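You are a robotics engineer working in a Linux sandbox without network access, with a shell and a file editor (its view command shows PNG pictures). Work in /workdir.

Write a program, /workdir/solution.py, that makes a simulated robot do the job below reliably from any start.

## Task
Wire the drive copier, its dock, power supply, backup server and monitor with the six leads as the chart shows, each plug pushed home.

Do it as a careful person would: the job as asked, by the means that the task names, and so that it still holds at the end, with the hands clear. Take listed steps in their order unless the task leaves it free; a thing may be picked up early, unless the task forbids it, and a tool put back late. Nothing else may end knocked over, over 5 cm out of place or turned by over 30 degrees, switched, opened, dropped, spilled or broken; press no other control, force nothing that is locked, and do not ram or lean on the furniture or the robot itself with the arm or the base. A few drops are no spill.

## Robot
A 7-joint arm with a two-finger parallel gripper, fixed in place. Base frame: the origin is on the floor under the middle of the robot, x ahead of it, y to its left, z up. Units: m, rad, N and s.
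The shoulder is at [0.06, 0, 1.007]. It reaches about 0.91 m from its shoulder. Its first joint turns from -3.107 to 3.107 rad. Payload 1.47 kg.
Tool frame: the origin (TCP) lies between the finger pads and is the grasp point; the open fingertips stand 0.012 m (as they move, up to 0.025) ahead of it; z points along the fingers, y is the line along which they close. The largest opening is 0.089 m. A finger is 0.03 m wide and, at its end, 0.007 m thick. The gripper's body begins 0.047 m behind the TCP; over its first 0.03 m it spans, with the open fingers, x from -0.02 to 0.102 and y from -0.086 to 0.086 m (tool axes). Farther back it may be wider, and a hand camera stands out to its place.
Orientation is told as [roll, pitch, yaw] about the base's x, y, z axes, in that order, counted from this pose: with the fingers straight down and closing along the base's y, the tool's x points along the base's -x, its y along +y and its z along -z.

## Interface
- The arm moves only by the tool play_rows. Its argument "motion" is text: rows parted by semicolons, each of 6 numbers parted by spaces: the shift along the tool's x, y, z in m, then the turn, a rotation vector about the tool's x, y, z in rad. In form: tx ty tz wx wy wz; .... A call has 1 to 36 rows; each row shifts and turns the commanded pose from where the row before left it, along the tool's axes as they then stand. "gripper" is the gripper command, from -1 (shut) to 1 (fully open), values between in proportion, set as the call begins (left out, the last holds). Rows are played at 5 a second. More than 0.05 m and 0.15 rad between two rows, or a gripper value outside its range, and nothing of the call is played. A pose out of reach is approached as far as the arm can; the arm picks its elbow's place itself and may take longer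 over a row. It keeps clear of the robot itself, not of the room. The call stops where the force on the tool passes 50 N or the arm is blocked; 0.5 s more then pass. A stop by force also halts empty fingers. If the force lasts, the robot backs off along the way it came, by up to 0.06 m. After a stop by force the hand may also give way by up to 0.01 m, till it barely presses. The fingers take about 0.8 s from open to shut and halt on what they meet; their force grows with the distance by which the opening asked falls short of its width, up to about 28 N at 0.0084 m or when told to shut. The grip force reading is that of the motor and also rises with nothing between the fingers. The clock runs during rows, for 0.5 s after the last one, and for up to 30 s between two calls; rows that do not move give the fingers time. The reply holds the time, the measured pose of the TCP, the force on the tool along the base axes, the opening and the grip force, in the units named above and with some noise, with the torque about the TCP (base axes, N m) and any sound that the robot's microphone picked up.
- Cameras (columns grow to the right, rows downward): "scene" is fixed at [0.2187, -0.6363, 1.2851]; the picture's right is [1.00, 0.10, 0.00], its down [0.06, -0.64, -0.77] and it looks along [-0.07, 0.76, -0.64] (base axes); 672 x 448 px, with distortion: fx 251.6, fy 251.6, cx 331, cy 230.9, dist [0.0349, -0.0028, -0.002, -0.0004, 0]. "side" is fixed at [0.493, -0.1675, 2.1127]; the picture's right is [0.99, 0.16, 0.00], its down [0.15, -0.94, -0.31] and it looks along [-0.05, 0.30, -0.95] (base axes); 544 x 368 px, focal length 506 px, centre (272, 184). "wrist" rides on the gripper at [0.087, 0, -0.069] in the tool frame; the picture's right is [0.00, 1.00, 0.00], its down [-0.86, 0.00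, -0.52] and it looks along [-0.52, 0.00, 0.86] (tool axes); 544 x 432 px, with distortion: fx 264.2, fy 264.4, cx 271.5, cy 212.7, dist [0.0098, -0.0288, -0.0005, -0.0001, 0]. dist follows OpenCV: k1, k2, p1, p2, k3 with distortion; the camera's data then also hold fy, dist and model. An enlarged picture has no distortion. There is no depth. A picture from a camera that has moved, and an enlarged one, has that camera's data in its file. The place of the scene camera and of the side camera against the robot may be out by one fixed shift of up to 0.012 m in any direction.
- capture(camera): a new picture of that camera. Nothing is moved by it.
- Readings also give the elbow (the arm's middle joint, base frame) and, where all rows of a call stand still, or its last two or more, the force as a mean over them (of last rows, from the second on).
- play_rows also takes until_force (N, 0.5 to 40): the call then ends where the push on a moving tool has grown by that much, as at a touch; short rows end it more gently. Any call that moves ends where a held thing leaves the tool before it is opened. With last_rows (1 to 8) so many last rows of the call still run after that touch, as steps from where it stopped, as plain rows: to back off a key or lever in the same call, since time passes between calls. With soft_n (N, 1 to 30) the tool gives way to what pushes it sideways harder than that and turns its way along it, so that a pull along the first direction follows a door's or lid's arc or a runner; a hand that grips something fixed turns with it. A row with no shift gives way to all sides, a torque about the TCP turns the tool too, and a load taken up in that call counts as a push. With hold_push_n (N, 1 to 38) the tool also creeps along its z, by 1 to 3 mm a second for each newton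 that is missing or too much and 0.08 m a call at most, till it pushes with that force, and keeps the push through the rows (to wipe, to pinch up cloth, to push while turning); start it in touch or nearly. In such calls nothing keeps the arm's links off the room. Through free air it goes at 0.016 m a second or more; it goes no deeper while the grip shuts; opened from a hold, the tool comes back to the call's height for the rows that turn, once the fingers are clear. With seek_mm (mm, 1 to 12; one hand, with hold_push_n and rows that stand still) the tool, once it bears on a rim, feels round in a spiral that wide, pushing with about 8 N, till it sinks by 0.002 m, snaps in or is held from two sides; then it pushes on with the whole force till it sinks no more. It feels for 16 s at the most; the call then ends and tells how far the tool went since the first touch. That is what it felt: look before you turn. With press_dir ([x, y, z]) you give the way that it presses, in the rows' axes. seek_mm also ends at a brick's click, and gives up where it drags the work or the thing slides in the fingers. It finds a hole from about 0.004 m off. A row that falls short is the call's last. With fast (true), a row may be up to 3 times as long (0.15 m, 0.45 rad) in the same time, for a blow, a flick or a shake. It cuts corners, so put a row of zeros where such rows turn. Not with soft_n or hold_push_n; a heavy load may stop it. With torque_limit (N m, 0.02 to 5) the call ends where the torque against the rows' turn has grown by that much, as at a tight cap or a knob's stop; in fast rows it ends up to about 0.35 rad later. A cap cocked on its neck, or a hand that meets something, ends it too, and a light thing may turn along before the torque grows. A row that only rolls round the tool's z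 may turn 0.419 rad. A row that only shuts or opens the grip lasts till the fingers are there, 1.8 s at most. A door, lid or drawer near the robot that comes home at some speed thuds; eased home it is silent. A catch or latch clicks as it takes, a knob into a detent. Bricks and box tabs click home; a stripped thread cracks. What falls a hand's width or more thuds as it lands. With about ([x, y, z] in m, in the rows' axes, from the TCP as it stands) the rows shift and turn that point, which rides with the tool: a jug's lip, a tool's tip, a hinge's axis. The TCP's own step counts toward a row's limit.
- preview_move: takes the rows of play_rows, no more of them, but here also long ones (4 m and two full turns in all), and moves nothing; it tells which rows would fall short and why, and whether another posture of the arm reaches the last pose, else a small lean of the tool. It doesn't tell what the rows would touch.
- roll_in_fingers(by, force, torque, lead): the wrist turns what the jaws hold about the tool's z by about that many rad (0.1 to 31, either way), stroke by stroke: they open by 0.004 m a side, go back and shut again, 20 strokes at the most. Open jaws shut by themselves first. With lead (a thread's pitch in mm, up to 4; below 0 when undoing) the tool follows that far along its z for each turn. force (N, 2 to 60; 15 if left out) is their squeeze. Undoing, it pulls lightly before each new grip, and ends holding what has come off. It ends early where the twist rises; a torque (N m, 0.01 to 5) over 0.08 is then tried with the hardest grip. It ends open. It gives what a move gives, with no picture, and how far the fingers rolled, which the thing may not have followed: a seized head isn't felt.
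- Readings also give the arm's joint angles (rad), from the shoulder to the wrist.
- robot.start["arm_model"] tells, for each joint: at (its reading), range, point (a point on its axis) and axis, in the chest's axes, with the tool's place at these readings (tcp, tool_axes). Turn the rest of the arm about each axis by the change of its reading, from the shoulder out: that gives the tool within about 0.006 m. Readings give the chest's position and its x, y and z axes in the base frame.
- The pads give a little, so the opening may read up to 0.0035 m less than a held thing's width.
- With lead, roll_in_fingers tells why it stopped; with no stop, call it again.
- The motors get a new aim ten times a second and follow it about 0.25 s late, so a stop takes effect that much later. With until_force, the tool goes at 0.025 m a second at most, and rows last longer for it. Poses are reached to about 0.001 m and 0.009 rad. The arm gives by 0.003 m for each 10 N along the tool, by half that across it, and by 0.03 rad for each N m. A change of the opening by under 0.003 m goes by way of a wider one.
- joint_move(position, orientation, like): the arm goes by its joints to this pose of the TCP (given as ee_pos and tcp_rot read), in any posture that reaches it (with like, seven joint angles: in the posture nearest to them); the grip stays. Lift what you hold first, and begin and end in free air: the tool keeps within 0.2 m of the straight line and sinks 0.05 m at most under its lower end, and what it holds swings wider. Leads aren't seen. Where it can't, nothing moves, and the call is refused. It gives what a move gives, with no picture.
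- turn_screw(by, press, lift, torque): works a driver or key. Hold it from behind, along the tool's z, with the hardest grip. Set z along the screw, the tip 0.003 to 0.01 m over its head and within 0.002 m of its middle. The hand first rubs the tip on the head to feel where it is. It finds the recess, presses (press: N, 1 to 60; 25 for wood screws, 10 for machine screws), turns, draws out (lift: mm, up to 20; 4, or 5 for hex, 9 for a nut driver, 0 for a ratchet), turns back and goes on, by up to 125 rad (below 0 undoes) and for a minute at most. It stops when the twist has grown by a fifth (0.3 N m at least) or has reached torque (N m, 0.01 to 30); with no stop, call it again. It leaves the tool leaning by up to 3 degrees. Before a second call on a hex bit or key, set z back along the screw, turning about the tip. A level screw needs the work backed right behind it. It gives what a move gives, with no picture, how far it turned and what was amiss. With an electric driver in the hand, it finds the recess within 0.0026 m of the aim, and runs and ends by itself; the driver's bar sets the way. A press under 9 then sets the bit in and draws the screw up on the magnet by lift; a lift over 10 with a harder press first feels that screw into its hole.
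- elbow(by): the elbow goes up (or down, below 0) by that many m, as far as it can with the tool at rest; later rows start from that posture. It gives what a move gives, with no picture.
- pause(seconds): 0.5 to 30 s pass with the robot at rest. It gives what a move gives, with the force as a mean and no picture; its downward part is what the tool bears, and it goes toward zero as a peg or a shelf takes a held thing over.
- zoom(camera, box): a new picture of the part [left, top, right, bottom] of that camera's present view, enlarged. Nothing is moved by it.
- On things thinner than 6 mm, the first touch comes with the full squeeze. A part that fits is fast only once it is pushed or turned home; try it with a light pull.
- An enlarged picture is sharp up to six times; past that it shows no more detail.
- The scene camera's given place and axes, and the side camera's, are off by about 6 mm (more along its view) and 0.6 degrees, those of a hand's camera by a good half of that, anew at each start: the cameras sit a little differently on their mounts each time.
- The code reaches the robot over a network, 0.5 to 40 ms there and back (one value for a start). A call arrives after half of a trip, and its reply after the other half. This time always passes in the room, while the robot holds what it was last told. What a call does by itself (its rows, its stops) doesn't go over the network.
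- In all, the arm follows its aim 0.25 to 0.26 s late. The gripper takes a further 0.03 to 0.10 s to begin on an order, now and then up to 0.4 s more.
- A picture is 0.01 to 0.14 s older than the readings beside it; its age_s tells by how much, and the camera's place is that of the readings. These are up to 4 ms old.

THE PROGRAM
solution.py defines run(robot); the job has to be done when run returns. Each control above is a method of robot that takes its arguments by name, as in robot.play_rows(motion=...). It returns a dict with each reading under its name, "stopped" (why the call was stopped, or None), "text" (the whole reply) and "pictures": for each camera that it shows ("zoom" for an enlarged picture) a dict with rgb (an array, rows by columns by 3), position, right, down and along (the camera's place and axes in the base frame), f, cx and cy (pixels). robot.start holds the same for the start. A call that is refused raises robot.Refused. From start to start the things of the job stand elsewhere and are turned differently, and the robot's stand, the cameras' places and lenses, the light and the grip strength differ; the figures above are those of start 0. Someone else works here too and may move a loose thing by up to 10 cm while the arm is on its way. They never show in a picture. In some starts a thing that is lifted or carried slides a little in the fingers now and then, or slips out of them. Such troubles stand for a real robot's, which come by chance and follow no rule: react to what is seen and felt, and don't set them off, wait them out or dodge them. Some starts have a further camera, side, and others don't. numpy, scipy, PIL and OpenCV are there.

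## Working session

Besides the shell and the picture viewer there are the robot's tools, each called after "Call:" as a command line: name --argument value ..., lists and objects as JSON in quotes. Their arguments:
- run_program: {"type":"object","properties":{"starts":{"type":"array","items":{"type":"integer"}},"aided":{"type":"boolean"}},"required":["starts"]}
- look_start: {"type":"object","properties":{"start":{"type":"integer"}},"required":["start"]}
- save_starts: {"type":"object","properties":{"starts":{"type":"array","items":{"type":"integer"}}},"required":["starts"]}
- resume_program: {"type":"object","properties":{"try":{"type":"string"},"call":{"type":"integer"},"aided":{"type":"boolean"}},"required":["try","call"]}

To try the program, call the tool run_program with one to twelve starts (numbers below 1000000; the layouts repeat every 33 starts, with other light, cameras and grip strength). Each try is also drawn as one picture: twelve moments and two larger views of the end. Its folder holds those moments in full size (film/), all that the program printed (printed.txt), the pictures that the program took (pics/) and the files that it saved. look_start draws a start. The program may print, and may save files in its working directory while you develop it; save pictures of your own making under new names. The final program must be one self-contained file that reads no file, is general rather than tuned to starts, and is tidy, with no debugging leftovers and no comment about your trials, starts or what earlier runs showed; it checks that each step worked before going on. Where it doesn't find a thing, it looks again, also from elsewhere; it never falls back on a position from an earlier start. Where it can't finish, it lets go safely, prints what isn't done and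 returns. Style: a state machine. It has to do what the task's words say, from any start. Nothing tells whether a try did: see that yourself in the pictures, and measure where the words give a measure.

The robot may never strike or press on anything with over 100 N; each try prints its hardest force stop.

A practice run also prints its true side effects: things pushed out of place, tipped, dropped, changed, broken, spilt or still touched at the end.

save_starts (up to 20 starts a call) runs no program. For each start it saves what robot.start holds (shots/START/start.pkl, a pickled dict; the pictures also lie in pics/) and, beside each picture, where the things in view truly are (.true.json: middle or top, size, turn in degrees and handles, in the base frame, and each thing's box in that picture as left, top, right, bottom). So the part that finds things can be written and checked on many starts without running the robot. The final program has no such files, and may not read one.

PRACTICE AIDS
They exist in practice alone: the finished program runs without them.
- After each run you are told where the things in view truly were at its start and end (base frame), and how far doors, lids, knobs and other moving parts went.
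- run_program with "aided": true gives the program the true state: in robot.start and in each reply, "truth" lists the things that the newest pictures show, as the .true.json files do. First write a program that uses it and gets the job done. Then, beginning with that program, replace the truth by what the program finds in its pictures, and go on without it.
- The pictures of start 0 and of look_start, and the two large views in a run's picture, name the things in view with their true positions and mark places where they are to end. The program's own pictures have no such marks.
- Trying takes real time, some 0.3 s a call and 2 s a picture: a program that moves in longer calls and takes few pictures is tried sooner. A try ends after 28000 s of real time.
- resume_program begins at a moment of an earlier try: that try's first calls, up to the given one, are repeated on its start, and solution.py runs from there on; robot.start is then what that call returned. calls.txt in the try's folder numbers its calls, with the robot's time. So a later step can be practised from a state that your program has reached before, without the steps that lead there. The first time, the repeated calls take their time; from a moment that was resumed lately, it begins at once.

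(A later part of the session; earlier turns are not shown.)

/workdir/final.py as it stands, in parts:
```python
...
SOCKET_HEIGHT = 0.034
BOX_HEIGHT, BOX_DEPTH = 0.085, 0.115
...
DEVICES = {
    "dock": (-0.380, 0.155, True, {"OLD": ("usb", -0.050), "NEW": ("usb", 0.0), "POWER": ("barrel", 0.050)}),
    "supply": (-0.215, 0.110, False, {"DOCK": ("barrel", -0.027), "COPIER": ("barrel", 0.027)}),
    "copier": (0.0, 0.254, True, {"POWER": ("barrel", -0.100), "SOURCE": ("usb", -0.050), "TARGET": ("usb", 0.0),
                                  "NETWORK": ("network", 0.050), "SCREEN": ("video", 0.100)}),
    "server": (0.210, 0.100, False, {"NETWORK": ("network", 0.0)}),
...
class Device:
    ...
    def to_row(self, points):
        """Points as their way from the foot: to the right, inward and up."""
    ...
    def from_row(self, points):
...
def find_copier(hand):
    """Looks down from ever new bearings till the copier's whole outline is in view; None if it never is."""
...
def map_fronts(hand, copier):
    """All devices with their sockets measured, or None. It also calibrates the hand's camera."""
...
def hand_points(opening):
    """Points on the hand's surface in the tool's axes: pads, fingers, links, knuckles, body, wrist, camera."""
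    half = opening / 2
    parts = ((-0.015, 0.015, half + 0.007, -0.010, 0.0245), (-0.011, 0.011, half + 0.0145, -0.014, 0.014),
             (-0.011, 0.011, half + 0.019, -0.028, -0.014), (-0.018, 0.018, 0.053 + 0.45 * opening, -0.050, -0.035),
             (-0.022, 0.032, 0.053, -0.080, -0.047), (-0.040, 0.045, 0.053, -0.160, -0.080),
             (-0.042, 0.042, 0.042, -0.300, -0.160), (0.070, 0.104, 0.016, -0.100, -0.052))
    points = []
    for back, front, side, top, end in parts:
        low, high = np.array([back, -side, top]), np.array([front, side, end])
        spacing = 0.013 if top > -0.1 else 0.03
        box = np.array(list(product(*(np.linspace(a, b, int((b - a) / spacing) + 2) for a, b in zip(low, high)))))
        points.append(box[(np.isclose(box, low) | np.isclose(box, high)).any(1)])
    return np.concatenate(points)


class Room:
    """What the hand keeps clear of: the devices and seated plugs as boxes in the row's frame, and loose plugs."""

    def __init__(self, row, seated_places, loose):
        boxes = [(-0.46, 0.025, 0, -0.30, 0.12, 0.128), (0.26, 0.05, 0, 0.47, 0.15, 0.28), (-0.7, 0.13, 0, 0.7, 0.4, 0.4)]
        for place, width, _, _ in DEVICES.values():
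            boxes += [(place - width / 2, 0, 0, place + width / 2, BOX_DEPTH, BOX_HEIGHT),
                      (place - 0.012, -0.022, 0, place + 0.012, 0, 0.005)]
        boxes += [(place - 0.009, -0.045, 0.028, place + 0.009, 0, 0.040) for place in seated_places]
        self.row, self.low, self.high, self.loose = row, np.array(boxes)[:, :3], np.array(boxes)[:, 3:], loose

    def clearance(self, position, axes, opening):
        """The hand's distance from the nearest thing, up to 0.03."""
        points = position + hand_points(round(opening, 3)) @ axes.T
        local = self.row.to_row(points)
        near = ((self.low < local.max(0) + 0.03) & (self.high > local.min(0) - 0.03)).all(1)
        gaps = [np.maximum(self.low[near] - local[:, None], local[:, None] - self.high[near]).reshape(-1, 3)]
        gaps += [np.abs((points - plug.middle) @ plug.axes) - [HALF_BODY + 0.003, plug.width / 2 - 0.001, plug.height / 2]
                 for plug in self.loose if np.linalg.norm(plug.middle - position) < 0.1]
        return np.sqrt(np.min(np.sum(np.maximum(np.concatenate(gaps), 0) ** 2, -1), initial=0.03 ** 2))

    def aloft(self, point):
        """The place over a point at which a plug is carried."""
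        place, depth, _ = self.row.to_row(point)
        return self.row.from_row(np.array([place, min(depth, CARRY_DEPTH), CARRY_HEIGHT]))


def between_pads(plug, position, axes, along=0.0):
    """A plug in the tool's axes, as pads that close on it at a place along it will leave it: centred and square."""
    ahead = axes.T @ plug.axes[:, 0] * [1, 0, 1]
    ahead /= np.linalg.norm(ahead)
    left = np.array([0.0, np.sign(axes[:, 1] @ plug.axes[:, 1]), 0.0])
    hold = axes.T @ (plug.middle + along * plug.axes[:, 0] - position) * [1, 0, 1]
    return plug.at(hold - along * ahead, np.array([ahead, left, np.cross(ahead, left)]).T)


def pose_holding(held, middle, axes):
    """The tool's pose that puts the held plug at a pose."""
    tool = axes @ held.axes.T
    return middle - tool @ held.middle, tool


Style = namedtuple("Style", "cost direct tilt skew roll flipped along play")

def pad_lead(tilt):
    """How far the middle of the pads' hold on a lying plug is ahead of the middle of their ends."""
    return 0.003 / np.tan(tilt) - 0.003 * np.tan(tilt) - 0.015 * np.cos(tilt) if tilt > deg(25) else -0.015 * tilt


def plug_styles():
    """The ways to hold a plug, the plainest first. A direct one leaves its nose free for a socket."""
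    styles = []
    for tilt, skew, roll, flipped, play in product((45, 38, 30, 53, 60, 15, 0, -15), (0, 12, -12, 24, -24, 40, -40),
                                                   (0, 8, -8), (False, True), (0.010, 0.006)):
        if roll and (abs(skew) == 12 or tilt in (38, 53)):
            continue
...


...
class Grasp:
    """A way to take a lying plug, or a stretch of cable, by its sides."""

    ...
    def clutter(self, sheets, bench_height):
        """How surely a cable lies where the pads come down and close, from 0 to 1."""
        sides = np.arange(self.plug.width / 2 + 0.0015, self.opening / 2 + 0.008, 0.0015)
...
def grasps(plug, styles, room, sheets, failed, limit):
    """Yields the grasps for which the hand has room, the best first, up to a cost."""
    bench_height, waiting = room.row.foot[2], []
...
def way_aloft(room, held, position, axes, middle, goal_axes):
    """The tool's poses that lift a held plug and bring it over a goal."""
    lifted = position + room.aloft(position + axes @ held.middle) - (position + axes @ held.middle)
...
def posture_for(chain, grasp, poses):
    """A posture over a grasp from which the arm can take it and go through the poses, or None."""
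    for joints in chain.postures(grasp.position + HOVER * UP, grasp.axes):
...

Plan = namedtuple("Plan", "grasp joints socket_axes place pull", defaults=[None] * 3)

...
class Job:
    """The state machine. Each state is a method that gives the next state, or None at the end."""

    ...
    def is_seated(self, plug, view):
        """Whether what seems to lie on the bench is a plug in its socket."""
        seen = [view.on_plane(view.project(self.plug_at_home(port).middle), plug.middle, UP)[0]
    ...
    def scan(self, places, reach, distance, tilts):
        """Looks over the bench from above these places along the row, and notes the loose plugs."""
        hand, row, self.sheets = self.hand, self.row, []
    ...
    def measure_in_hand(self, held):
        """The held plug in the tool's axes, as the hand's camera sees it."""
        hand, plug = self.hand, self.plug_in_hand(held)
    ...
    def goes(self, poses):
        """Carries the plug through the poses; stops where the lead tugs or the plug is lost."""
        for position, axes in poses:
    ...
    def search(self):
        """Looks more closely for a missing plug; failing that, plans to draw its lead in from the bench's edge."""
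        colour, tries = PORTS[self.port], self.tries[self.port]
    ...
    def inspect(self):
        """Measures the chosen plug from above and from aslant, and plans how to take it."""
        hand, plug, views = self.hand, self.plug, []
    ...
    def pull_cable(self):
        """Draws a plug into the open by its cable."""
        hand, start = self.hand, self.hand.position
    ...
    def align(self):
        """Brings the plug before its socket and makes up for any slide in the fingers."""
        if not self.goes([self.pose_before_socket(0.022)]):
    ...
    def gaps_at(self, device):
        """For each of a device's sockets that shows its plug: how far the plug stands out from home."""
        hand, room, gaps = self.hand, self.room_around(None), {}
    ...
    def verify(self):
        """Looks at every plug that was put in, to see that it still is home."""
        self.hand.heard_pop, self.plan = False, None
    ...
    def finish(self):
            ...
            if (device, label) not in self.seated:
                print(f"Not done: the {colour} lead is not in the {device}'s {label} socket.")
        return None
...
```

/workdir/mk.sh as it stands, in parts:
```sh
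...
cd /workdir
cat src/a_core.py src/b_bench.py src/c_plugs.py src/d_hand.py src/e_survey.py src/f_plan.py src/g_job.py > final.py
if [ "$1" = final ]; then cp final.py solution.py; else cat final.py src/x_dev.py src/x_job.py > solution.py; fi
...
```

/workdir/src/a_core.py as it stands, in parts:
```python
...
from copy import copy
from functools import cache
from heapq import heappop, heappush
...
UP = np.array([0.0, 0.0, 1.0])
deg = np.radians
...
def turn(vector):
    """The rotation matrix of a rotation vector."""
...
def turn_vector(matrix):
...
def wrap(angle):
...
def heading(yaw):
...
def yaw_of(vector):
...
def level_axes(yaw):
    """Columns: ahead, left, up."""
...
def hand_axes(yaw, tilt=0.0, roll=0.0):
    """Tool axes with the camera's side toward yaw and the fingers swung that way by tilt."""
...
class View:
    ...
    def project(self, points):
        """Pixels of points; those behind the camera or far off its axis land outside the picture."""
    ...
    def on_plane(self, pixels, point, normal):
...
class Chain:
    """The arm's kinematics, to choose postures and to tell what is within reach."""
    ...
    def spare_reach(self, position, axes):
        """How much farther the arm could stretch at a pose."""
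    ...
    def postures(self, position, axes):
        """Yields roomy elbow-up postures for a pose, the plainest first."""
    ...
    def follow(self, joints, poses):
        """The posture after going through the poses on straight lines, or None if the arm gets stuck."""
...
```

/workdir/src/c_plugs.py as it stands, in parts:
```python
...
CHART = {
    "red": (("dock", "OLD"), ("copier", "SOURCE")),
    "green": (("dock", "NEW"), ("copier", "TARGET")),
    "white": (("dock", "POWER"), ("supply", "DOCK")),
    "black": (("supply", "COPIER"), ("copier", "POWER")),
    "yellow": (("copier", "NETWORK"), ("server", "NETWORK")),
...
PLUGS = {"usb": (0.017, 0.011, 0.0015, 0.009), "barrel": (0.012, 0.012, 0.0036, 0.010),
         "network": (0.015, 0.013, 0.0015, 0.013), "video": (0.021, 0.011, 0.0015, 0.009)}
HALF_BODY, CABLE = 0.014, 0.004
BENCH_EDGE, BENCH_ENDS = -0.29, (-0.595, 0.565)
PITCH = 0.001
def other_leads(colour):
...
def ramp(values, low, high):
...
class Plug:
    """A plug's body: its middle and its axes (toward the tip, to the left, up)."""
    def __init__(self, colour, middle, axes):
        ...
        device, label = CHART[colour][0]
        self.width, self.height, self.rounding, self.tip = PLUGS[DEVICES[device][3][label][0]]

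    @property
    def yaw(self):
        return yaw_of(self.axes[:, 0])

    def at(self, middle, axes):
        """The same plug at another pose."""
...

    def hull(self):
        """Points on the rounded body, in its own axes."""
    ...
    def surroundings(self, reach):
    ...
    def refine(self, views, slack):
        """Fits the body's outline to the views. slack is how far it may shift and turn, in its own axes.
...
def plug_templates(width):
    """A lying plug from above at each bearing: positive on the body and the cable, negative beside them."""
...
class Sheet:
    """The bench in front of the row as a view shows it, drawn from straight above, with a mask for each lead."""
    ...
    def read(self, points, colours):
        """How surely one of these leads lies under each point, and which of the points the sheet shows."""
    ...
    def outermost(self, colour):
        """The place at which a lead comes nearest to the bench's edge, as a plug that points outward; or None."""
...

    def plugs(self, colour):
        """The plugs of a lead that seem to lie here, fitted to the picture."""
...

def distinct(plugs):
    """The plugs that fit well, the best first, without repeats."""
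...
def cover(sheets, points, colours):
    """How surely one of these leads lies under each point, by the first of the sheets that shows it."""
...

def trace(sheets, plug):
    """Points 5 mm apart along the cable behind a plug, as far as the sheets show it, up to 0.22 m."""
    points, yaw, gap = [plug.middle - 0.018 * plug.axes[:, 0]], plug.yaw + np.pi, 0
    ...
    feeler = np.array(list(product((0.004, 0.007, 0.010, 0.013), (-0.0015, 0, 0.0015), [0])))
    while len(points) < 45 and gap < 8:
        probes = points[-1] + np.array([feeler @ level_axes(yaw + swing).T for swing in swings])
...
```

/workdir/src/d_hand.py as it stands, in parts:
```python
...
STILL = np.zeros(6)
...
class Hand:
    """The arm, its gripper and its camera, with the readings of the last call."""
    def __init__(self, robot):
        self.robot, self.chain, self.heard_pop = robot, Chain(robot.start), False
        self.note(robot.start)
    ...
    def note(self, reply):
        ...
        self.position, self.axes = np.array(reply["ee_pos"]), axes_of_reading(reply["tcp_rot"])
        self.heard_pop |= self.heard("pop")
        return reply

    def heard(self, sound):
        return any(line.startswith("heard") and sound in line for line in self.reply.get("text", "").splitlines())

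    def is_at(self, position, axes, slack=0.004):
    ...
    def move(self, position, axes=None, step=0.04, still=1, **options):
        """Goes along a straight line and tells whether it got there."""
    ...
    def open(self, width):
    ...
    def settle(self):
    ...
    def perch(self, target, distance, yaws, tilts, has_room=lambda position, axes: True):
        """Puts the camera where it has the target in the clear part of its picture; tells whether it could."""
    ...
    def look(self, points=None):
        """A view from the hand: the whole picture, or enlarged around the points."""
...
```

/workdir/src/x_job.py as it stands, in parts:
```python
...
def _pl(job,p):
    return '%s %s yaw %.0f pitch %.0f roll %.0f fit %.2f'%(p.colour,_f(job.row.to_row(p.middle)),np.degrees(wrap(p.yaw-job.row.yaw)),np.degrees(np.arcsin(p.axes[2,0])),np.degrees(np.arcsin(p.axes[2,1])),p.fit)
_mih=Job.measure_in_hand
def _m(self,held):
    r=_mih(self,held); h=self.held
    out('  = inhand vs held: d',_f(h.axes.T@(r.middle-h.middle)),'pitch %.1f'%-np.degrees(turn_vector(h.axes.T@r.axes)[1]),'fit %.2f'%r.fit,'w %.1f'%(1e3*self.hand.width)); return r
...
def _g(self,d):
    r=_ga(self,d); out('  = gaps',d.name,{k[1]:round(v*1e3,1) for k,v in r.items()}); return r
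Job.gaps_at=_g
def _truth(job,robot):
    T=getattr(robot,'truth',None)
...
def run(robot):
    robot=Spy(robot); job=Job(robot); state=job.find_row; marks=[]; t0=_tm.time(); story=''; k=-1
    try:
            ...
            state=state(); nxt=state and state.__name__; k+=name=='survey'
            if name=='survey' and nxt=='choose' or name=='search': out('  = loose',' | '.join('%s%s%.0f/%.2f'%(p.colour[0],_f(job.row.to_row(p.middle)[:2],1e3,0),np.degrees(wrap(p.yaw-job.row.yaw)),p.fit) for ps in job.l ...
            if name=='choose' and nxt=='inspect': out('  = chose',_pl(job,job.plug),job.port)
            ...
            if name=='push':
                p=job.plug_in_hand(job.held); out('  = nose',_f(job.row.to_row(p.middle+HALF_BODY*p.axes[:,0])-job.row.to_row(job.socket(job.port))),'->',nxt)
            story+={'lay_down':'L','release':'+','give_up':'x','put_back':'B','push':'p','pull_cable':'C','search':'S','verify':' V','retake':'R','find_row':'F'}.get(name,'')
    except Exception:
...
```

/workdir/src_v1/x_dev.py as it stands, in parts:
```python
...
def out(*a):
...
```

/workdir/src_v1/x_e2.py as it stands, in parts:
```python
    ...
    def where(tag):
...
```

View /workdir/v/a.png

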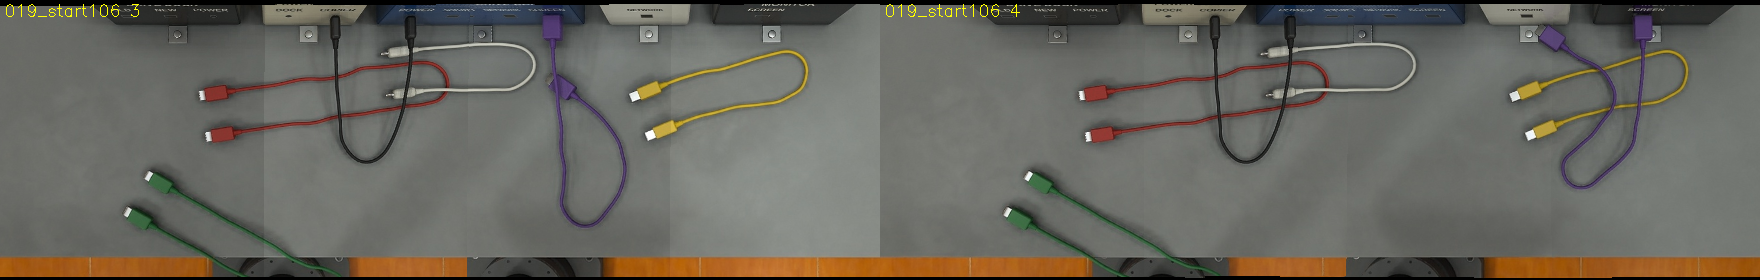

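```bash
cd /workdir && cp -r src src_v2 && python3 - <<'E'
s=open('src/c_plugs.py').read()
s=s.replace('''        self.width, self.height, self.rounding, self.tip = PLUGS[DEVICES[device][3][label][0]]
''','''        self.width, self.height, self.rounding, self.tip = PLUGS[DEVICES[device][3][label][0]]

    @property
    def on_side(self):
        return self.height > self.width
''')
s=s.replace('''    def hull(self):''','''    def rolled(self):
        """The same plug lying on its other face."""
        other = self.at(self.middle + (self.width - self.height) / 2 * UP, self.axes)
        other.width, other.height = self.height, self.width
        return other

    def hull(self):''')
a=s.index("    def plugs(self, colour):"); b=s.index("def distinct(plugs):")
s=s[:a]+'''    def match(self, plug, mask, x, y):
        """A plug of this shape, fitted to the picture around a spot of its lead's padded mask; or None."""
        scores = np.array([cv2.matchTemplate(mask[y - 48:y + 49, x - 48:x + 49], template, cv2.TM_CCORR)
                           for template in plug_templates(plug.width)])
        bearing, down, across = np.unravel_index(scores.argmax(), scores.shape)
        if scores.max() < 0.5:
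            return None
        middle = self.row.from_row(np.r_[self.corner + PITCH * np.array([x + across - 60, 60 - y - down]), 0.006])
        middle = self.view.on_plane(self.view.project(middle), self.row.foot + (plug.height / 2 + 0.0005) * UP, UP)[0]
        plug = plug.at(middle, level_axes(self.row.yaw - np.pi / 2 + bearing * np.pi / 18))
        plug.fit = scores.max() * plug.refine([self.view], np.array([0.004, 0.004, 0.0005, 0.02, 0.02, 0.2]))
        return plug

    def plugs(self, colour):
        """The plugs of a lead that seem to lie here, flat or on a side."""
        found, mask = [], np.pad(self.masks[colour].astype(np.float32), 48)
        mask = (mask + 3 * cv2.morphologyEx(mask, cv2.MORPH_CLOSE, np.ones((7, 7)))) / 4
        flat = Plug(colour, self.row.foot, np.eye(3))
        shapes = [flat, flat.rolled()] if flat.width - flat.height > 0.003 else [flat]
        solid = cv2.blur(mask, (9, 9))
        solid = cv2.GaussianBlur(solid, (0, 0), 4) * (solid > 0.7) * np.pad(self.on_bench, 48)
        for _ in range(10):
            _, fill, _, (x, y) = cv2.minMaxLoc(solid)
            if fill == 0:
                break
            cv2.circle(solid, (x, y), 13, 0, -1)
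            for shape in shapes:
                plug = self.match(shape, mask, x, y)
                if plug is not None:
                    found.append(plug)
                    if plug.fit > 0.75:
                        break
        return found


'''+s[b:]
s=s.replace('''def trace(sheets, plug):
    """Points 5 mm apart along the cable behind a plug, as far as the sheets show it, up to 0.22 m."""''','''def trace(sheets, plug, length=0.4):
    """Points 5 mm apart along the cable behind a plug, as far as the sheets show it."""''')
s=s.replace("while len(points) < 45 and gap < 8:","while len(points) < length / 0.005 and gap < 8:")
s+='''

def entanglement(sheets, plug):
    """From 0 to 1: how surely a cable lies over a plug or just behind it, where the fingers would trap it."""
    tail = trace(sheets, plug, 0.045)
    knots = np.r_[[plug.middle + 0.012 * plug.axes[:, 0]], tail]
    run = np.r_[0, np.cumsum(np.linalg.norm(np.diff(knots, axis=0), axis=1))]
    spine = np.array([np.interp(np.arange(0, run[-1], 0.001), run, values) for values in knots.T]).T
    flanks = [spine + side * (plug.width / 2 + 0.004) * plug.axes[:, 1] for side in (-1, 1)]
    bare = 1 - cover(sheets, spine, [plug.colour])
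    over = [min(np.convolve(cover(sheets, spine, [colour]) * bare, np.ones(3) / 3).max(),
                max(cover(sheets, flank, [colour]).max() for flank in flanks)) for colour in other_leads(plug.colour)]
    sides = [plug.middle + np.arange(-0.014, 0.024, 0.001)[:, None] * plug.axes[:, 0]
             + side * (plug.width / 2 + 0.005) * plug.axes[:, 1] for side in (-1, 1)]
    across = [min(cover(sheets, side, [colour]).max() for side in sides) * (0.8 if colour == plug.colour else 0.3) for colour in CHART]
    return float(max(ramp(np.array(over), 0.3, 0.7).max(), *across))
'''
open('src/c_plugs.py','w').write(s)

s=open('src/d_hand.py').read()
s=s.replace("self.robot, self.chain, self.heard_pop = robot, Chain(robot.start), False","self.robot, self.chain, self.sounds = robot, Chain(robot.start), \"\"")
s=s.replace('''        self.heard_pop |= self.heard("pop")
''','''        self.sounds += "".join(line for line in reply.get("text", "").splitlines() if line.startswith("heard"))
''')
s=s.replace('''        return any(line.startswith("heard") and sound in line for line in self.reply.get("text", "").splitlines())
''','''        """Whether this sound was heard since the last time that was asked."""
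        before, self.sounds = self.sounds, self.sounds.replace(sound, "")
        return before != self.sounds
''')
open('src/d_hand.py','w').write(s)
E
cat > src/f_plan.py <<'E'


# ---------------------------------------------------------------- grasps and ways

PAD_END = np.array([0.0, 0.0, 0.0245])
CARRY_HEIGHT, CARRY_DEPTH = 0.060, -0.090
HOVER, DRAG_HEIGHT = 0.06, 0.015
TIPPING = deg(54)


@cache
def hand_points(opening):
    """Points on the hand's surface in the tool's axes: pads, fingers, links, knuckles, body, wrist, camera."""
    half = opening / 2
    parts = ((-0.015, 0.015, half + 0.007, 0.012, 0.0245), (-0.015, 0.015, half + 0.007, -0.010, 0.012),
             (-0.011, 0.011, half + 0.0145, -0.014, 0.014), (-0.011, 0.011, half + 0.019, -0.028, -0.014),
             (-0.018, 0.018, 0.053 + 0.45 * opening, -0.050, -0.035), (-0.022, 0.032, 0.053, -0.080, -0.047),
             (-0.040, 0.045, 0.053, -0.160, -0.080), (-0.042, 0.042, 0.042, -0.300, -0.160), (0.070, 0.104, 0.016, -0.100, -0.052))
    points = []
    for back, front, side, top, end in parts:
        low, high = np.array([back, -side, top]), np.array([front, side, end])
        spacing = 0.006 if top > 0 else 0.013 if top > -0.1 else 0.03
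        box = np.array(list(product(*(np.linspace(a, b, int((b - a) / spacing) + 2) for a, b in zip(low, high)))))
        points.append(box[(np.isclose(box, low) | np.isclose(box, high)).any(1)])
    return np.concatenate(points)


class Room:
    """What the hand keeps clear of: the devices and seated plugs as boxes in the row's frame, and loose plugs."""

    def __init__(self, row, seated_places, loose):
        boxes = [(-0.46, 0.025, 0, -0.30, 0.12, 0.128), (0.26, 0.05, 0, 0.47, 0.15, 0.28), (-0.7, 0.13, 0, 0.7, 0.4, 0.4)]
        for place, width, _, _ in DEVICES.values():
            boxes += [(place - width / 2, 0, 0, place + width / 2, BOX_DEPTH, BOX_HEIGHT),
                      (place - 0.012, -0.023, 0, place + 0.012, 0, 0.006)]
        boxes += [(place - 0.009, -0.045, 0.028, place + 0.009, 0, 0.040) for place in seated_places]
        self.row, self.low, self.high, self.loose = row, np.array(boxes)[:, :3], np.array(boxes)[:, 3:], loose

    def clearance(self, position, axes, opening):
        """The hand's distance from the nearest thing, up to 0.03."""
        points = position + hand_points(round(opening, 3)) @ axes.T
        local = self.row.to_row(points)
        near = ((self.low < local.max(0) + 0.03) & (self.high > local.min(0) - 0.03)).all(1)
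        gaps = [np.maximum(self.low[near] - local[:, None], local[:, None] - self.high[near]).reshape(-1, 3)]
        gaps += [np.abs((points - plug.middle) @ plug.axes) - [HALF_BODY + 0.003, plug.width / 2 - 0.001, plug.height / 2]
                 for plug in self.loose if np.linalg.norm(plug.middle - position) < 0.1]
        return np.sqrt(np.min(np.sum(np.maximum(np.concatenate(gaps), 0) ** 2, -1), initial=0.03 ** 2))

    def is_passable(self, start, end, opening):
        """Whether the hand has room on the straight way between two poses."""
        twist = turn_vector(start[1].T @ end[1])
        return all(self.clearance(start[0] + part * (end[0] - start[0]), start[1] @ turn(part * twist), opening) > 0.0025
                   for part in (0.2, 0.4, 0.6, 0.8))

    def aloft(self, point):
        """The place over a point at which a plug is carried."""
        place, depth, _ = self.row.to_row(point)
        return self.row.from_row(np.array([place, min(depth, CARRY_DEPTH), CARRY_HEIGHT]))


def between_pads(plug, position, axes, along=0.0):
    """A plug in the tool's axes, as pads that close on it at a place along it will leave it: centred and square."""
    ahead = axes.T @ plug.axes[:, 0] * [1, 0, 1]
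    ahead /= np.linalg.norm(ahead)
    left = np.array([0.0, np.sign(axes[:, 1] @ plug.axes[:, 1]), 0.0])
    hold = axes.T @ (plug.middle + along * plug.axes[:, 0] - position) * [1, 0, 1]
    return plug.at(hold - along * ahead, np.array([ahead, left, np.cross(ahead, left)]).T)


def pose_holding(held, middle, axes):
    """The tool's pose that puts the held plug at a pose."""
    tool = axes @ held.axes.T
    return middle - tool @ held.middle, tool


def way_aloft(room, held, position, axes, middle, goal_axes):
    """The tool's poses that lift a held plug and bring it over a goal."""
    lifted = room.aloft(position + axes @ held.middle) - axes @ held.middle
    return [(position + 0.015 * UP, axes), (lifted, axes), pose_holding(held, room.aloft(middle), goal_axes)]


Style = namedtuple("Style", "cost direct tilt skew roll flipped along play")


def pad_lead(tilt):
    """How far the middle of the pads' hold on a lying plug is ahead of the middle of their ends."""
    return 0.003 / np.tan(tilt) - 0.003 * np.tan(tilt) - 0.015 * np.cos(tilt) if tilt > deg(25) else -0.015 * tilt


def plug_styles():
    """The ways to hold a plug, the plainest first. A direct one leaves its nose free for a socket."""
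    styles = []
    for tilt, skew, roll, flipped, play in product((45, 38, 30, 53, 60, 15, 0, -15), (0, 12, -12, 24, -24, 36, -36),
                                                   (0, 8, -8), (False, True), (0.010, 0.006)):
        if roll and (abs(skew) in (12, 36) or tilt in (38, 53)):
            continue
        cost = 0.02 * abs(tilt - 45) + 0.05 * abs(skew) + 0.2 * abs(roll) + 0.3 * flipped + 100 * (0.010 - play)
        holds = [(False, along, 2.0 + 60 * abs(along)) for along in ((0.0,) if skew else (0.0, -0.007, 0.007))]
        if tilt > 25 and abs(skew) < 30 and not roll and not flipped:
            foremost = 0.011 - 0.015 * np.cos(deg(tilt)) + pad_lead(deg(tilt))
            holds += [(True, foremost, 0.0), (True, foremost - 0.003, 0.4)]
        styles += [Style(cost + extra, direct, *deg([tilt, skew, roll]), flipped, along, play) for direct, along, extra in holds]
    return sorted(styles)


PLUG_STYLES = plug_styles()
TIPPING_STYLES = sorted(style._replace(cost=style.cost - 2.9 + 4 * abs(style.tilt)) for style in PLUG_STYLES if not style.direct)
CABLE_STYLES = sorted(Style(0.01 * abs(tilt - 15), False, deg(tilt), 0, 0, flipped, 0, 0.011)
                      for tilt in (15, 0, 30, 45, -15) for flipped in (False, True))


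class Grasp:
    """A way to take a lying plug, or a stretch of cable, by its sides."""

    def __init__(self, plug, style, bench_height):
        self.plug, self.style, self.cost = plug, style, style.cost
        self.opening = plug.width * np.cos(style.skew) + 2 * HALF_BODY * abs(np.sin(style.skew)) + style.play
        yaw = plug.yaw + style.skew + np.pi * style.flipped
        self.axes = hand_axes(yaw, style.tilt, style.roll)
        self.position = plug.middle + style.along * plug.axes[:, 0] - pad_lead(style.tilt) * heading(yaw) - self.axes @ PAD_END
        points = hand_points(round(self.opening, 3))
        floor = max(bench_height + 0.0015, plug.middle[2] - (0.001 if plug.on_side else plug.height / 2 - 0.0005))
        rise = floor - self.position[2] - (points @ self.axes[2]).min()
        self.position += rise / np.cos(style.roll) * (level_axes(yaw) @ [0, -np.sin(style.roll), np.cos(style.roll)])
        self.headroom = self.position[2] + (points[points[:, 2] < -0.03] @ self.axes[2]).min() - bench_height
        self.held = between_pads(plug, self.position, self.axes, style.along)

    def clutter(self, sheets, bench_height):
        """How surely a cable lies where the pads come down and close, from 0 to 1."""
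        sides = np.arange(self.plug.width / 2 + 0.0015, self.opening / 2 + 0.008, 0.0015)
        local = np.array(list(product(np.linspace(-0.016, 0.016, 17), np.r_[sides, -sides], (0.0245, 0.019, 0.012))))
        points = self.position + local @ self.axes.T
        aside = np.abs((points - self.plug.middle) @ self.plug.axes[:, 1]) - self.plug.width / 2
        own = cover(sheets, points, [self.plug.colour]) * (aside > 0.005)
        others = cover(sheets, points, other_leads(self.plug.colour)) * (aside > 0.001)
        weights = np.interp(points[:, 2] - bench_height, (0.005, 0.008, 0.016, 0.030), (1, 0.35, 0.2, 0))
        return np.sort(np.maximum(own, others) * weights)[-10:].mean()


def trailing(cable, pulls):
    """Where a cable's first point comes to as its last point is drawn along the bench, for each pull."""
    points = np.repeat(cable[:, None], len(pulls), axis=1)
    links = np.linalg.norm(np.diff(cable, axis=0), axis=1)
    for _ in range(8):
        points[-1] += pulls / 8
        for index in reversed(range(len(links))):
            slack = points[index] - points[index + 1]
            points[index] = points[index + 1] + slack * np.minimum(links[index] / np.linalg.norm(slack, axis=1), 1)[:, None]
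    return points[0] + np.exp(-links.sum() / 0.06) * (cable[0] + pulls - points[0])


# joints is the posture over the grasp. The plug then goes to its socket, or to a resting place, or is drawn by its cable.
Plan = namedtuple("Plan", "grasp joints socket_axes place pull", defaults=[None] * 3)


class Planner:
    """Plans the next step on a loose plug's way to its socket. failed lists where grasps of its lead went wrong."""

    def __init__(self, chain, room, sheets, plug, socket, failed):
        self.chain, self.room, self.sheets, self.plug, self.socket, self.failed = chain, room, sheets, plug, socket, failed
        self.row, self.bench_height = room.row, room.row.foot[2]

    def grasps(self, thing, styles, limit):
        """Yields the grasps for which the hand has room, the best first, up to a cost."""
        waiting, near_devices = [], self.row.to_row(thing.middle)[1] > -0.08
        for index, style in enumerate(takewhile(lambda style: style.cost <= limit, styles)):
            while waiting and waiting[0][0] <= style.cost:
                yield heappop(waiting)[2]
            if style.roll and not near_devices:
                continue
            grasp = Grasp(thing, style, self.bench_height)
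            clearance = self.room.clearance(grasp.position, grasp.axes, grasp.opening)
            if clearance > 0.0025 and grasp.headroom > 0.018:
                grasp.cost += 150 * max(0.008 - clearance, 0) + 5 * grasp.clutter(self.sheets, self.bench_height)
                grasp.cost += sum(2 * np.exp(-np.linalg.norm(grasp.position - position) / 0.008) for position in self.failed)
                heappush(waiting, (grasp.cost, index, grasp))
        yield from (grasp for cost, _, grasp in sorted(waiting) if cost <= limit)

    def posture_for(self, grasp, poses):
        """A posture over a grasp from which the arm can take it and go through the poses, or None."""
        for joints in self.chain.postures(grasp.position + HOVER * UP, grasp.axes):
            if self.chain.follow(joints, [(grasp.position, grasp.axes)] + poses) is not None:
                return joints
        return None

    def posture_to_carry(self, grasp, middle, axes, last):
        way = way_aloft(self.room, grasp.held, grasp.position, grasp.axes, middle, axes)
        return self.posture_for(grasp, way + [last]) if self.room.is_passable(*way[1:], self.plug.width) else None

    def to_socket(self, grasp):
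        """The plan that pushes the plug home with this grasp, or None."""
        middle = self.socket - HALF_BODY * self.row.inward
        toward_arm = np.sign(wrap(yaw_of(self.socket - self.chain.shoulder) - self.row.yaw))
        for skew in deg([0, 3, 6]):
            axes = level_axes(self.row.yaw + toward_arm * skew) @ turn([0, -deg(2 + skew / deg(2)), 0])
            home = pose_holding(grasp.held, middle, axes)
            if (self.chain.spare_reach(*home) > (0.012 if skew < deg(5) else 0.003)
                    and self.room.clearance(*home, grasp.plug.width + 0.008) > 0.001):
                joints = self.posture_to_carry(grasp, middle, axes, home)
                return None if joints is None else Plan(grasp, joints, socket_axes=axes)
        return None

    def crowding(self, middles, axes):
        """How hard it would be to take the plug if it lay at each of these places."""
        patch = np.array(list(product(np.arange(-0.040, 0.029, 0.002), np.arange(-0.022, 0.023, 0.002), [0])))
        weights = np.where(np.abs(patch[:, 0]) < 0.017, 1.0, 0.3 * (np.abs(patch[:, 1]) < 0.009))
        points, colour = middles[:, None] + patch @ axes.T, self.plug.colour
        clutter = np.maximum(cover(self.sheets, points, other_leads(colour)), 0.15 * cover(self.sheets, points, [colour])) @ weights
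        places, depths, _ = self.row.to_row(middles).T
        outside = np.maximum(np.maximum(depths + 0.10, -0.235 - depths), np.maximum(-0.52 - places, places - 0.40))
        return (np.minimum(clutter / 10, 3 + clutter / 100) + 100 * np.maximum(outside, 0)
                + sum(6 * ramp(np.linalg.norm(middles - other.middle, axis=1), 0.06, 0.035) for other in self.room.loose))

    @cached_property
    def resting_places(self):
        """Poses at which the plug could lie flat to be taken anew, the best first."""
        flat = self.plug.rolled() if self.plug.on_side else self.plug
        spots = product(np.arange(-0.5, 0.35, 0.015), np.arange(-0.235, -0.10, 0.015), [flat.height / 2])
        middles = self.row.from_row(np.array(list(spots)))
        reach = np.linalg.norm(flat.middle - self.socket) / 2 + 0.15
        middles = middles[np.linalg.norm(middles - (flat.middle + self.socket) / 2, axis=1) < reach]
        ways = 8 * np.linalg.norm(middles - flat.middle, axis=1) + 5 * np.linalg.norm(middles - self.socket, axis=1)
        places = []
        for swing in deg([0, 30, 60, 90, -30, -60]):
            axes = level_axes(self.row.yaw + swing)
            costs = self.crowding(middles, axes) + ways + 0.3 * abs(swing)
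            places += [(cost, flat.at(middle, axes)) for cost, middle in zip(costs, middles)]
        roomy = (place for _, place in sorted(places, key=lambda place: place[0])
                 if min(self.chain.spare_reach(place.middle, hand_axes(place.yaw + swing, deg(53))) for swing in (0, 0.4)) > 0.03)
        return list(islice(roomy, 150))

    def tipped(self, grasp, place, sway):
        """The pose at which a plug held on its side is let go so that it tips over onto its face."""
        axes = place.axes @ turn([sway * TIPPING, 0, 0])
        position, tool = pose_holding(grasp.held, place.middle, axes)
        lowest = min(position[2] + (hand_points(round(grasp.opening, 3)) @ tool[2]).min() - 0.002,
                     place.middle[2] + (self.plug.hull() @ axes[2]).min())
        return self.plug.at(place.middle + (self.bench_height - lowest) * UP, axes)

    def to_rest(self, grasp, sway):
        """The plan that lays the plug down where a direct grasp can take it to its socket, or None."""
        styles = [style for style in PLUG_STYLES if style.direct and style.skew == 0 and style.cost < 0.35]
        refused = []
        for place in self.resting_places:
            if any(place.yaw == other.yaw and np.linalg.norm(place.middle - other.middle) < 0.06 for other in refused):
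                continue
            rest = self.tipped(grasp, place, sway) if self.plug.on_side else place
            down = pose_holding(grasp.held, rest.middle, rest.axes)
            if self.chain.spare_reach(*down) < 0.01:
                continue
            if self.room.clearance(*down, grasp.opening) > (0.02 if self.plug.on_side else 0.008):
                joints = self.posture_to_carry(grasp, place.middle, place.axes, down)
                if joints is not None and any(self.to_socket(Grasp(place, style, self.bench_height)) for style in styles):
                    return Plan(grasp, joints, place=rest)
            refused.append(place)
            if len(refused) > 7:
                break
        return None

    def by_body(self, limit, sway):
        """How to take the plug to its socket or else to a resting place, or None. sway is the way to tip it."""
        hopeless = set()
        limit -= 4.5 * entanglement(self.sheets, self.plug)
        for grasp in self.grasps(self.plug, TIPPING_STYLES if self.plug.on_side else PLUG_STYLES, limit):
            kind = grasp.style[1:6]
            if kind in hopeless or self.chain.spare_reach(grasp.position, grasp.axes) < 0.005:
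                continue
            hopeless.add(kind)
            if self.posture_for(grasp, []) is not None:
                plan = self.to_socket(grasp) if grasp.style.direct else self.to_rest(grasp, sway)
                if plan is not None:
                    return plan
        return None

    def by_cable(self):
        """How to draw the plug into the open by its cable, or None."""
        plug, cable, options = self.plug, trace(self.sheets, self.plug), []
        pulls = np.array([length * heading(yaw) for length in (0.05, 0.08, 0.11, 0.15) for yaw in np.arange(16) * np.pi / 8])
        for index in range(4, len(cable) - 2, 2):
            stretch = plug.at(cable[index], level_axes(yaw_of(cable[index - 2] - cable[index + 2])))
            stretch.width = stretch.height = CABLE
            seen = cover(self.sheets, cable[index - 1:index + 2], [plug.colour]).min() > 0.3
            if not seen or self.row.to_row(stretch.middle)[1] < BENCH_EDGE + 0.012:
                continue
            ends = trailing(np.r_[[plug.middle], cable[:index + 1:2]], pulls)
            costs = (self.crowding(ends, plug.axes) + 4 * np.linalg.norm(ends - self.socket, axis=1) + 0.04 * index
                     + 4 * ramp(np.linalg.norm(ends - plug.middle, axis=1), 0.05, 0.015) + ramp(pulls @ stretch.axes[:, 0], 0, 0.05)
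                     + 100 * np.maximum(BENCH_EDGE + 0.03 - self.row.to_row(stretch.middle + pulls)[:, 1], 0))
            options += [(grasp.cost + costs[best], grasp, pulls[best])
                        for grasp in self.grasps(stretch, CABLE_STYLES, 5) for best in np.argsort(costs)[:4]]
        for _, grasp, pull in sorted(options, key=lambda option: option[0]):
            start, end = ((grasp.position + DRAG_HEIGHT * UP + part * pull, grasp.axes) for part in (0, 1))
            if (min(self.chain.spare_reach(grasp.position + part * pull, grasp.axes) for part in (0, 1)) > 0.005
                    and self.room.is_passable(start, end, grasp.opening)
                    and self.room.clearance(grasp.position + pull, grasp.axes, grasp.opening) > 0.0025):
                joints = self.posture_for(grasp, [end])
                if joints is not None:
                    return Plan(grasp, joints, pull=pull)
        return None
E
sed -i 's/^from functools import cache$/from functools import cache, cached_property/' src/a_core.py
cat > src/g_job.py <<'E'


# ---------------------------------------------------------------- the job

# How far a plug may be from where it is expected, in its own axes: shifts, then turns.
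LYING = np.array([0.004, 0.004, 0.002, 0.06, 0.10, 0.15])
SLIDING = np.array([0.004, 0.0007, 0.004, 0.01, 0.12, 0.015])
SEATED = np.array([0.003, 0.001, 0.0005, 0.03, 0.08, 0.12])

# Other things being equal, the leads go in this order, so that finished loops seldom cover loose leads.
ORDER = ("red", "white", "purple", "black", "yellow", "green")
PORTS = {port: colour for colour, ports in CHART.items() for port in ports}
LOOP_DEPTH = 0.195

# How much higher than its socket each further push of a plug comes in.
PUSHES = (0.0, 0.0, -0.0035, 0.0035)
MOST_TRIES, MOST_CHECKS = 14, 7


class Job:
    """The state machine. Each state is a method that gives the next state, or None at the end."""

    def __init__(self, robot):
        self.hand = Hand(robot)
        self.devices, self.row = None, None
        self.seated, self.seats, self.sheets, self.loose = set(), {}, [], {}
        self.tries, self.pulls, self.snags, self.tips = Counter(), Counter(), Counter(), Counter()
        self.failed = {colour: [] for colour in CHART}
        self.searches, self.checks, self.pushes, self.way = 0, 0, 0, []
        self.port, self.plug, self.felt, self.room, self.plan, self.held = (None,) * 6

    # What is known of the bench

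    def socket(self, port):
        return self.devices[port[0]].socket(port[1])

    def plug_at_home(self, port):
        return Plug(PORTS[port], self.socket(port) - HALF_BODY * self.row.inward, level_axes(self.row.yaw))

    def free_ports(self, colour):
        return [port for port in CHART[colour] if port not in self.seated]

    def room_around(self, plug):
        return Room(self.row, [self.row.to_row(self.socket(port))[0] for port in self.seated],
                    [other for plugs in self.loose.values() for other in plugs if other is not plug])

    def planner(self, sheets):
        return Planner(self.hand.chain, self.room, sheets, self.plug, self.socket(self.port), self.failed[self.plug.colour])

    def is_seated(self, plug, view):
        """Whether what seems to lie on the bench is a plug in its socket."""
        seen = [view.on_plane(view.project(self.plug_at_home(port).middle), plug.middle, UP)[0]
                for port in CHART[plug.colour] if port in self.seated]
        return any(np.linalg.norm(point - plug.middle) < 0.018 for point in seen)

    def loose_plugs(self, sheets, colour):
        return distinct([plug for sheet in sheets for plug in sheet.plugs(colour) if not self.is_seated(plug, sheet.view)])

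    def scan(self, places, reach, distance, tilts):
        """Looks over the bench from above these places along the row, and notes the loose plugs."""
        hand, row, self.sheets = self.hand, self.row, []
        for place in sorted(places, key=lambda place: abs(place - row.to_row(hand.position)[0])):
            target = row.from_row(np.array([place, -0.145, 0]))
            if hand.perch(target, distance, row.yaw + deg([0, 15, -15]), deg(tilts)):
                for side in (-1, 1):
                    box = np.array(list(product((place, place + side * reach), (-0.32, 0.02), [0])))
                    self.sheets.append(Sheet(hand.look(row.from_row(box)), row))
        self.loose = {colour: self.loose_plugs(self.sheets, colour)[:len(self.free_ports(colour))]
                      for colour in CHART if self.free_ports(colour)}

    def next_plug(self, colour):
        """The lead's plug that goes next, with its socket, such that its loop won't cross itself."""
        plugs, ports = self.loose[colour], self.free_ports(colour)
        if len(plugs) == 1:
            return plugs[0], min(ports, key=lambda port: np.linalg.norm(self.socket(port) - plugs[0].middle) + self.tries[port] // 7)
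        left = plugs[0].axes[:, 1] + plugs[1].axes[:, 1]
        pairs = zip(sorted(plugs, key=lambda plug: -plug.middle @ left), ports)
        return min(pairs, key=lambda pair: self.tries[pair[1]] // 5 - pair[0].middle @ self.row.inward)

    def urgency(self, colour):
        """Lower for a lead that is begun, that lies free, and whose loop won't come down on other plugs."""
        setbacks = len(self.failed[colour])
        if len(self.free_ports(colour)) == 1:
            return 3 * setbacks - 12
        left, right = (self.row.to_row(self.socket(port))[0] for port in CHART[colour])
        angles = np.linspace(0, np.pi, 60)
        loop = self.row.from_row(np.c_[(left + right + (right - left) * np.cos(angles)) / 2, -LOOP_DEPTH * np.sin(angles), 0 * angles])
        others = [plug for other in other_leads(colour) for plug in self.loose.get(other, [])]
        gaps = [min(np.linalg.norm(loop - plug.middle + back * plug.axes[:, 0], axis=1).min() for back in (0, 0.035)) for plug in others]
        return (1.2 * ORDER.index(colour) + 2 * np.sum(np.exp(-(np.array(gaps) / 0.035) ** 2)) + 1.5 * setbacks
                + 2 * sum(entanglement(self.sheets, plug) for plug in self.loose[colour]))

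    # What is in the hand

    def holds(self, plug):
        """Whether the fingers stand as they do on this plug. A square one may be held across its corners."""
        widest = plug.width * np.sqrt(2) if plug.width == plug.height else plug.width
        slack = 0.0009 if 0 < abs(plug.width - plug.height) < 0.003 else 0.0014
        return plug.width - slack < self.hand.width < widest + slack

    def plug_in_hand(self):
        return self.held.at(self.hand.position + self.hand.axes @ self.held.middle, self.hand.axes @ self.held.axes)

    def measure_in_hand(self):
        """The held plug in the tool's axes, as the hand's camera sees it."""
        hand, plug = self.hand, self.plug_in_hand()
        view = hand.look(plug.surroundings(0.03))
        plug.width += (hand.width - plug.width) * (1 - 2 * plug.rounding / plug.width) * (hand.width > plug.width + 0.001) - 0.0003
        guesses = [plug.at(plug.middle + slide * plug.axes[:, 0], plug.axes) for slide in (0, -0.006, 0.006)]
        seen = between_pads(max(guesses, key=lambda guess: guess.refine([view], SLIDING)), hand.position, hand.axes)
        seen.width = self.held.width
        return seen

    def goes(self, poses):
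        """Carries the plug through the poses; stops where the lead tugs or the plug is lost."""
        hand = self.hand
        for position, axes in poses:
            self.way.append((hand.position, hand.axes))
            if not hand.move(position, axes, step=0.02, until_force=min(4 + 2 * self.snags[self.port], 12)) or hand.width < 0.006:
                return False
        return True

    def let_go(self):
        hand = self.hand
        hand.open(max(hand.width + 0.008, self.plan.grasp.opening))
        if abs(hand.axes[2, 1]) > 0.3:
            hand.move(hand.position - 0.035 * hand.axes[:, 2], step=0.005, still=0)
        hand.move(hand.position + 0.07 * UP, step=0.015, still=0)

    def pose_before_socket(self, gap):
        axes = self.plan.socket_axes
        tip = self.socket(self.port) - gap * self.row.inward + PUSHES[self.pushes] * UP
        return pose_holding(self.held, tip - (HALF_BODY + self.plug.tip) * axes[:, 0], axes)

    def press(self, rows, force, **options):
        """Presses the held plug toward the devices; tells whether it snapped in."""
        self.hand.heard("snap")
        self.hand.play(rows, hold_push_n=force, press_dir=(self.hand.axes.T @ self.row.inward).tolist(), **options)
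        return self.hand.heard("snap")

    def rock_home(self):
        """Presses a plug that is part of the way in, and rocks it about its nose."""
        swings = [np.r_[0, 0, 0, deg(1.5) * self.held.axes[:, axis] * way]
                  for axis in (1, 2) for way in (1, 1, -1, -1, -1, -1, 1, 1)]
        nose = self.held.middle + HALF_BODY * self.held.axes[:, 0]
        return self.press([STILL] * 5, 28) or self.press([STILL] * 3 + swings + [STILL] * 2, 28, about=nose.tolist())

    # The states

    def find_row(self):
        self.searches += 1
        copier = find_copier(self.hand)
        self.devices = None if copier is None else map_fronts(self.hand, copier)
        if self.devices is None:
            return self.find_row if self.searches < 3 else self.finish
        self.row = self.devices["copier"]
        return self.survey

    def survey(self):
        if self.hand.heard("pop") or len(self.seated) == len(PORTS):
            return self.verify
        self.scan((-0.27, 0.24), 0.28, 0.42, (15, 5, 25, 35, 45))
        return self.choose

    def choose(self):
        """Goes on with a plug that was just laid down; else takes the most urgent lead."""
        place, self.plan = self.plan and self.plan.place, None
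        leads = [colour for colour in self.loose if min(self.tries[port] for port in self.free_ports(colour)) < MOST_TRIES]
        if not leads:
            return self.verify
        laid_down = [plug for plug in self.loose[place.colour] if np.linalg.norm(plug.middle - place.middle) < 0.04] if place else []
        colour = min(leads, key=self.urgency)
        if laid_down and self.tries[self.port] < MOST_TRIES:
            self.plug = min(laid_down, key=lambda plug: np.linalg.norm(plug.middle - place.middle))
        elif self.loose[colour]:
            self.plug, self.port = self.next_plug(colour)
        else:
            self.plug, self.port = None, min(self.free_ports(colour), key=self.tries.__getitem__)
        self.tries[self.port] += 1
        return self.inspect if self.plug else self.search

    def search(self):
        """Looks more closely for a missing plug; failing that, plans to draw its lead in from the bench's edge."""
        colour, tries = PORTS[self.port], self.tries[self.port]
        self.scan(np.array([-0.37, -0.03, 0.31]) + 0.04 * (tries % 3 - 1), 0.21, 0.38, np.roll((15, 30, 5, 45), tries // 2))
        if self.loose[colour]:
            self.plug = self.loose[colour][0]
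            return self.inspect
        ends = [end for end in (sheet.outermost(colour) for sheet in self.sheets) if end]
        if ends:
            self.plug = min(ends, key=lambda end: self.row.to_row(end.middle)[1])
            self.room = self.room_around(self.plug)
            self.plan = self.planner(self.sheets).by_cable()
        if self.plan is None:
            self.failed[colour].append(self.socket(self.port))
        return self.grasp if self.plan else self.choose

    def inspect(self):
        """Measures the chosen plug from above and from aslant, and plans how to take it."""
        hand, plug, views, failed = self.hand, self.plug, [], self.failed[self.plug.colour]
        self.room = self.room_around(plug)
        yaws = [plug.yaw, self.row.yaw, yaw_of(plug.middle - hand.chain.shoulder)]
        for distance, tilts in ((0.21, deg([12, 22, 0])), (0.26, deg([45, 53, 36]))):
            if hand.perch(plug.middle, distance, yaws, tilts, lambda *pose: self.room.clearance(*pose, hand.width) > 0.02):
                views.append(hand.look(plug.surroundings(0.05)))
        sheets = [Sheet(view, self.row) for view in views]
        found = [other for other in self.loose_plugs(sheets, plug.colour) if np.linalg.norm(other.middle - plug.middle) < 0.02]
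        if found:
            shapes = sorted((found[0], found[0].rolled()), key=lambda shape: shape.on_side)
            fits = [shape.refine(views, LYING) for shape in shapes]
            known = self.felt is not None and np.linalg.norm(self.felt.middle - plug.middle) < 0.015
            self.plug = shapes[self.felt.on_side if known else int(fits[1] > fits[0] + 0.1)]
        planner, sway = self.planner(sheets[:1] + self.sheets), (-1) ** self.tips[plug.colour]
        limit = 4.3 + 2.5 * self.pulls[plug.colour] - 0.7 * len(failed) - 3 * self.snags[self.port]
        if found:
            self.plan = planner.by_body(limit, sway) or planner.by_cable() or planner.by_body(np.inf, sway) or planner.by_body(12, -sway)
        elif sum(np.linalg.norm(point - plug.middle) < 0.01 for point in failed):
            self.plan = planner.by_cable()
        if self.plan is None:
            failed.append(plug.middle)
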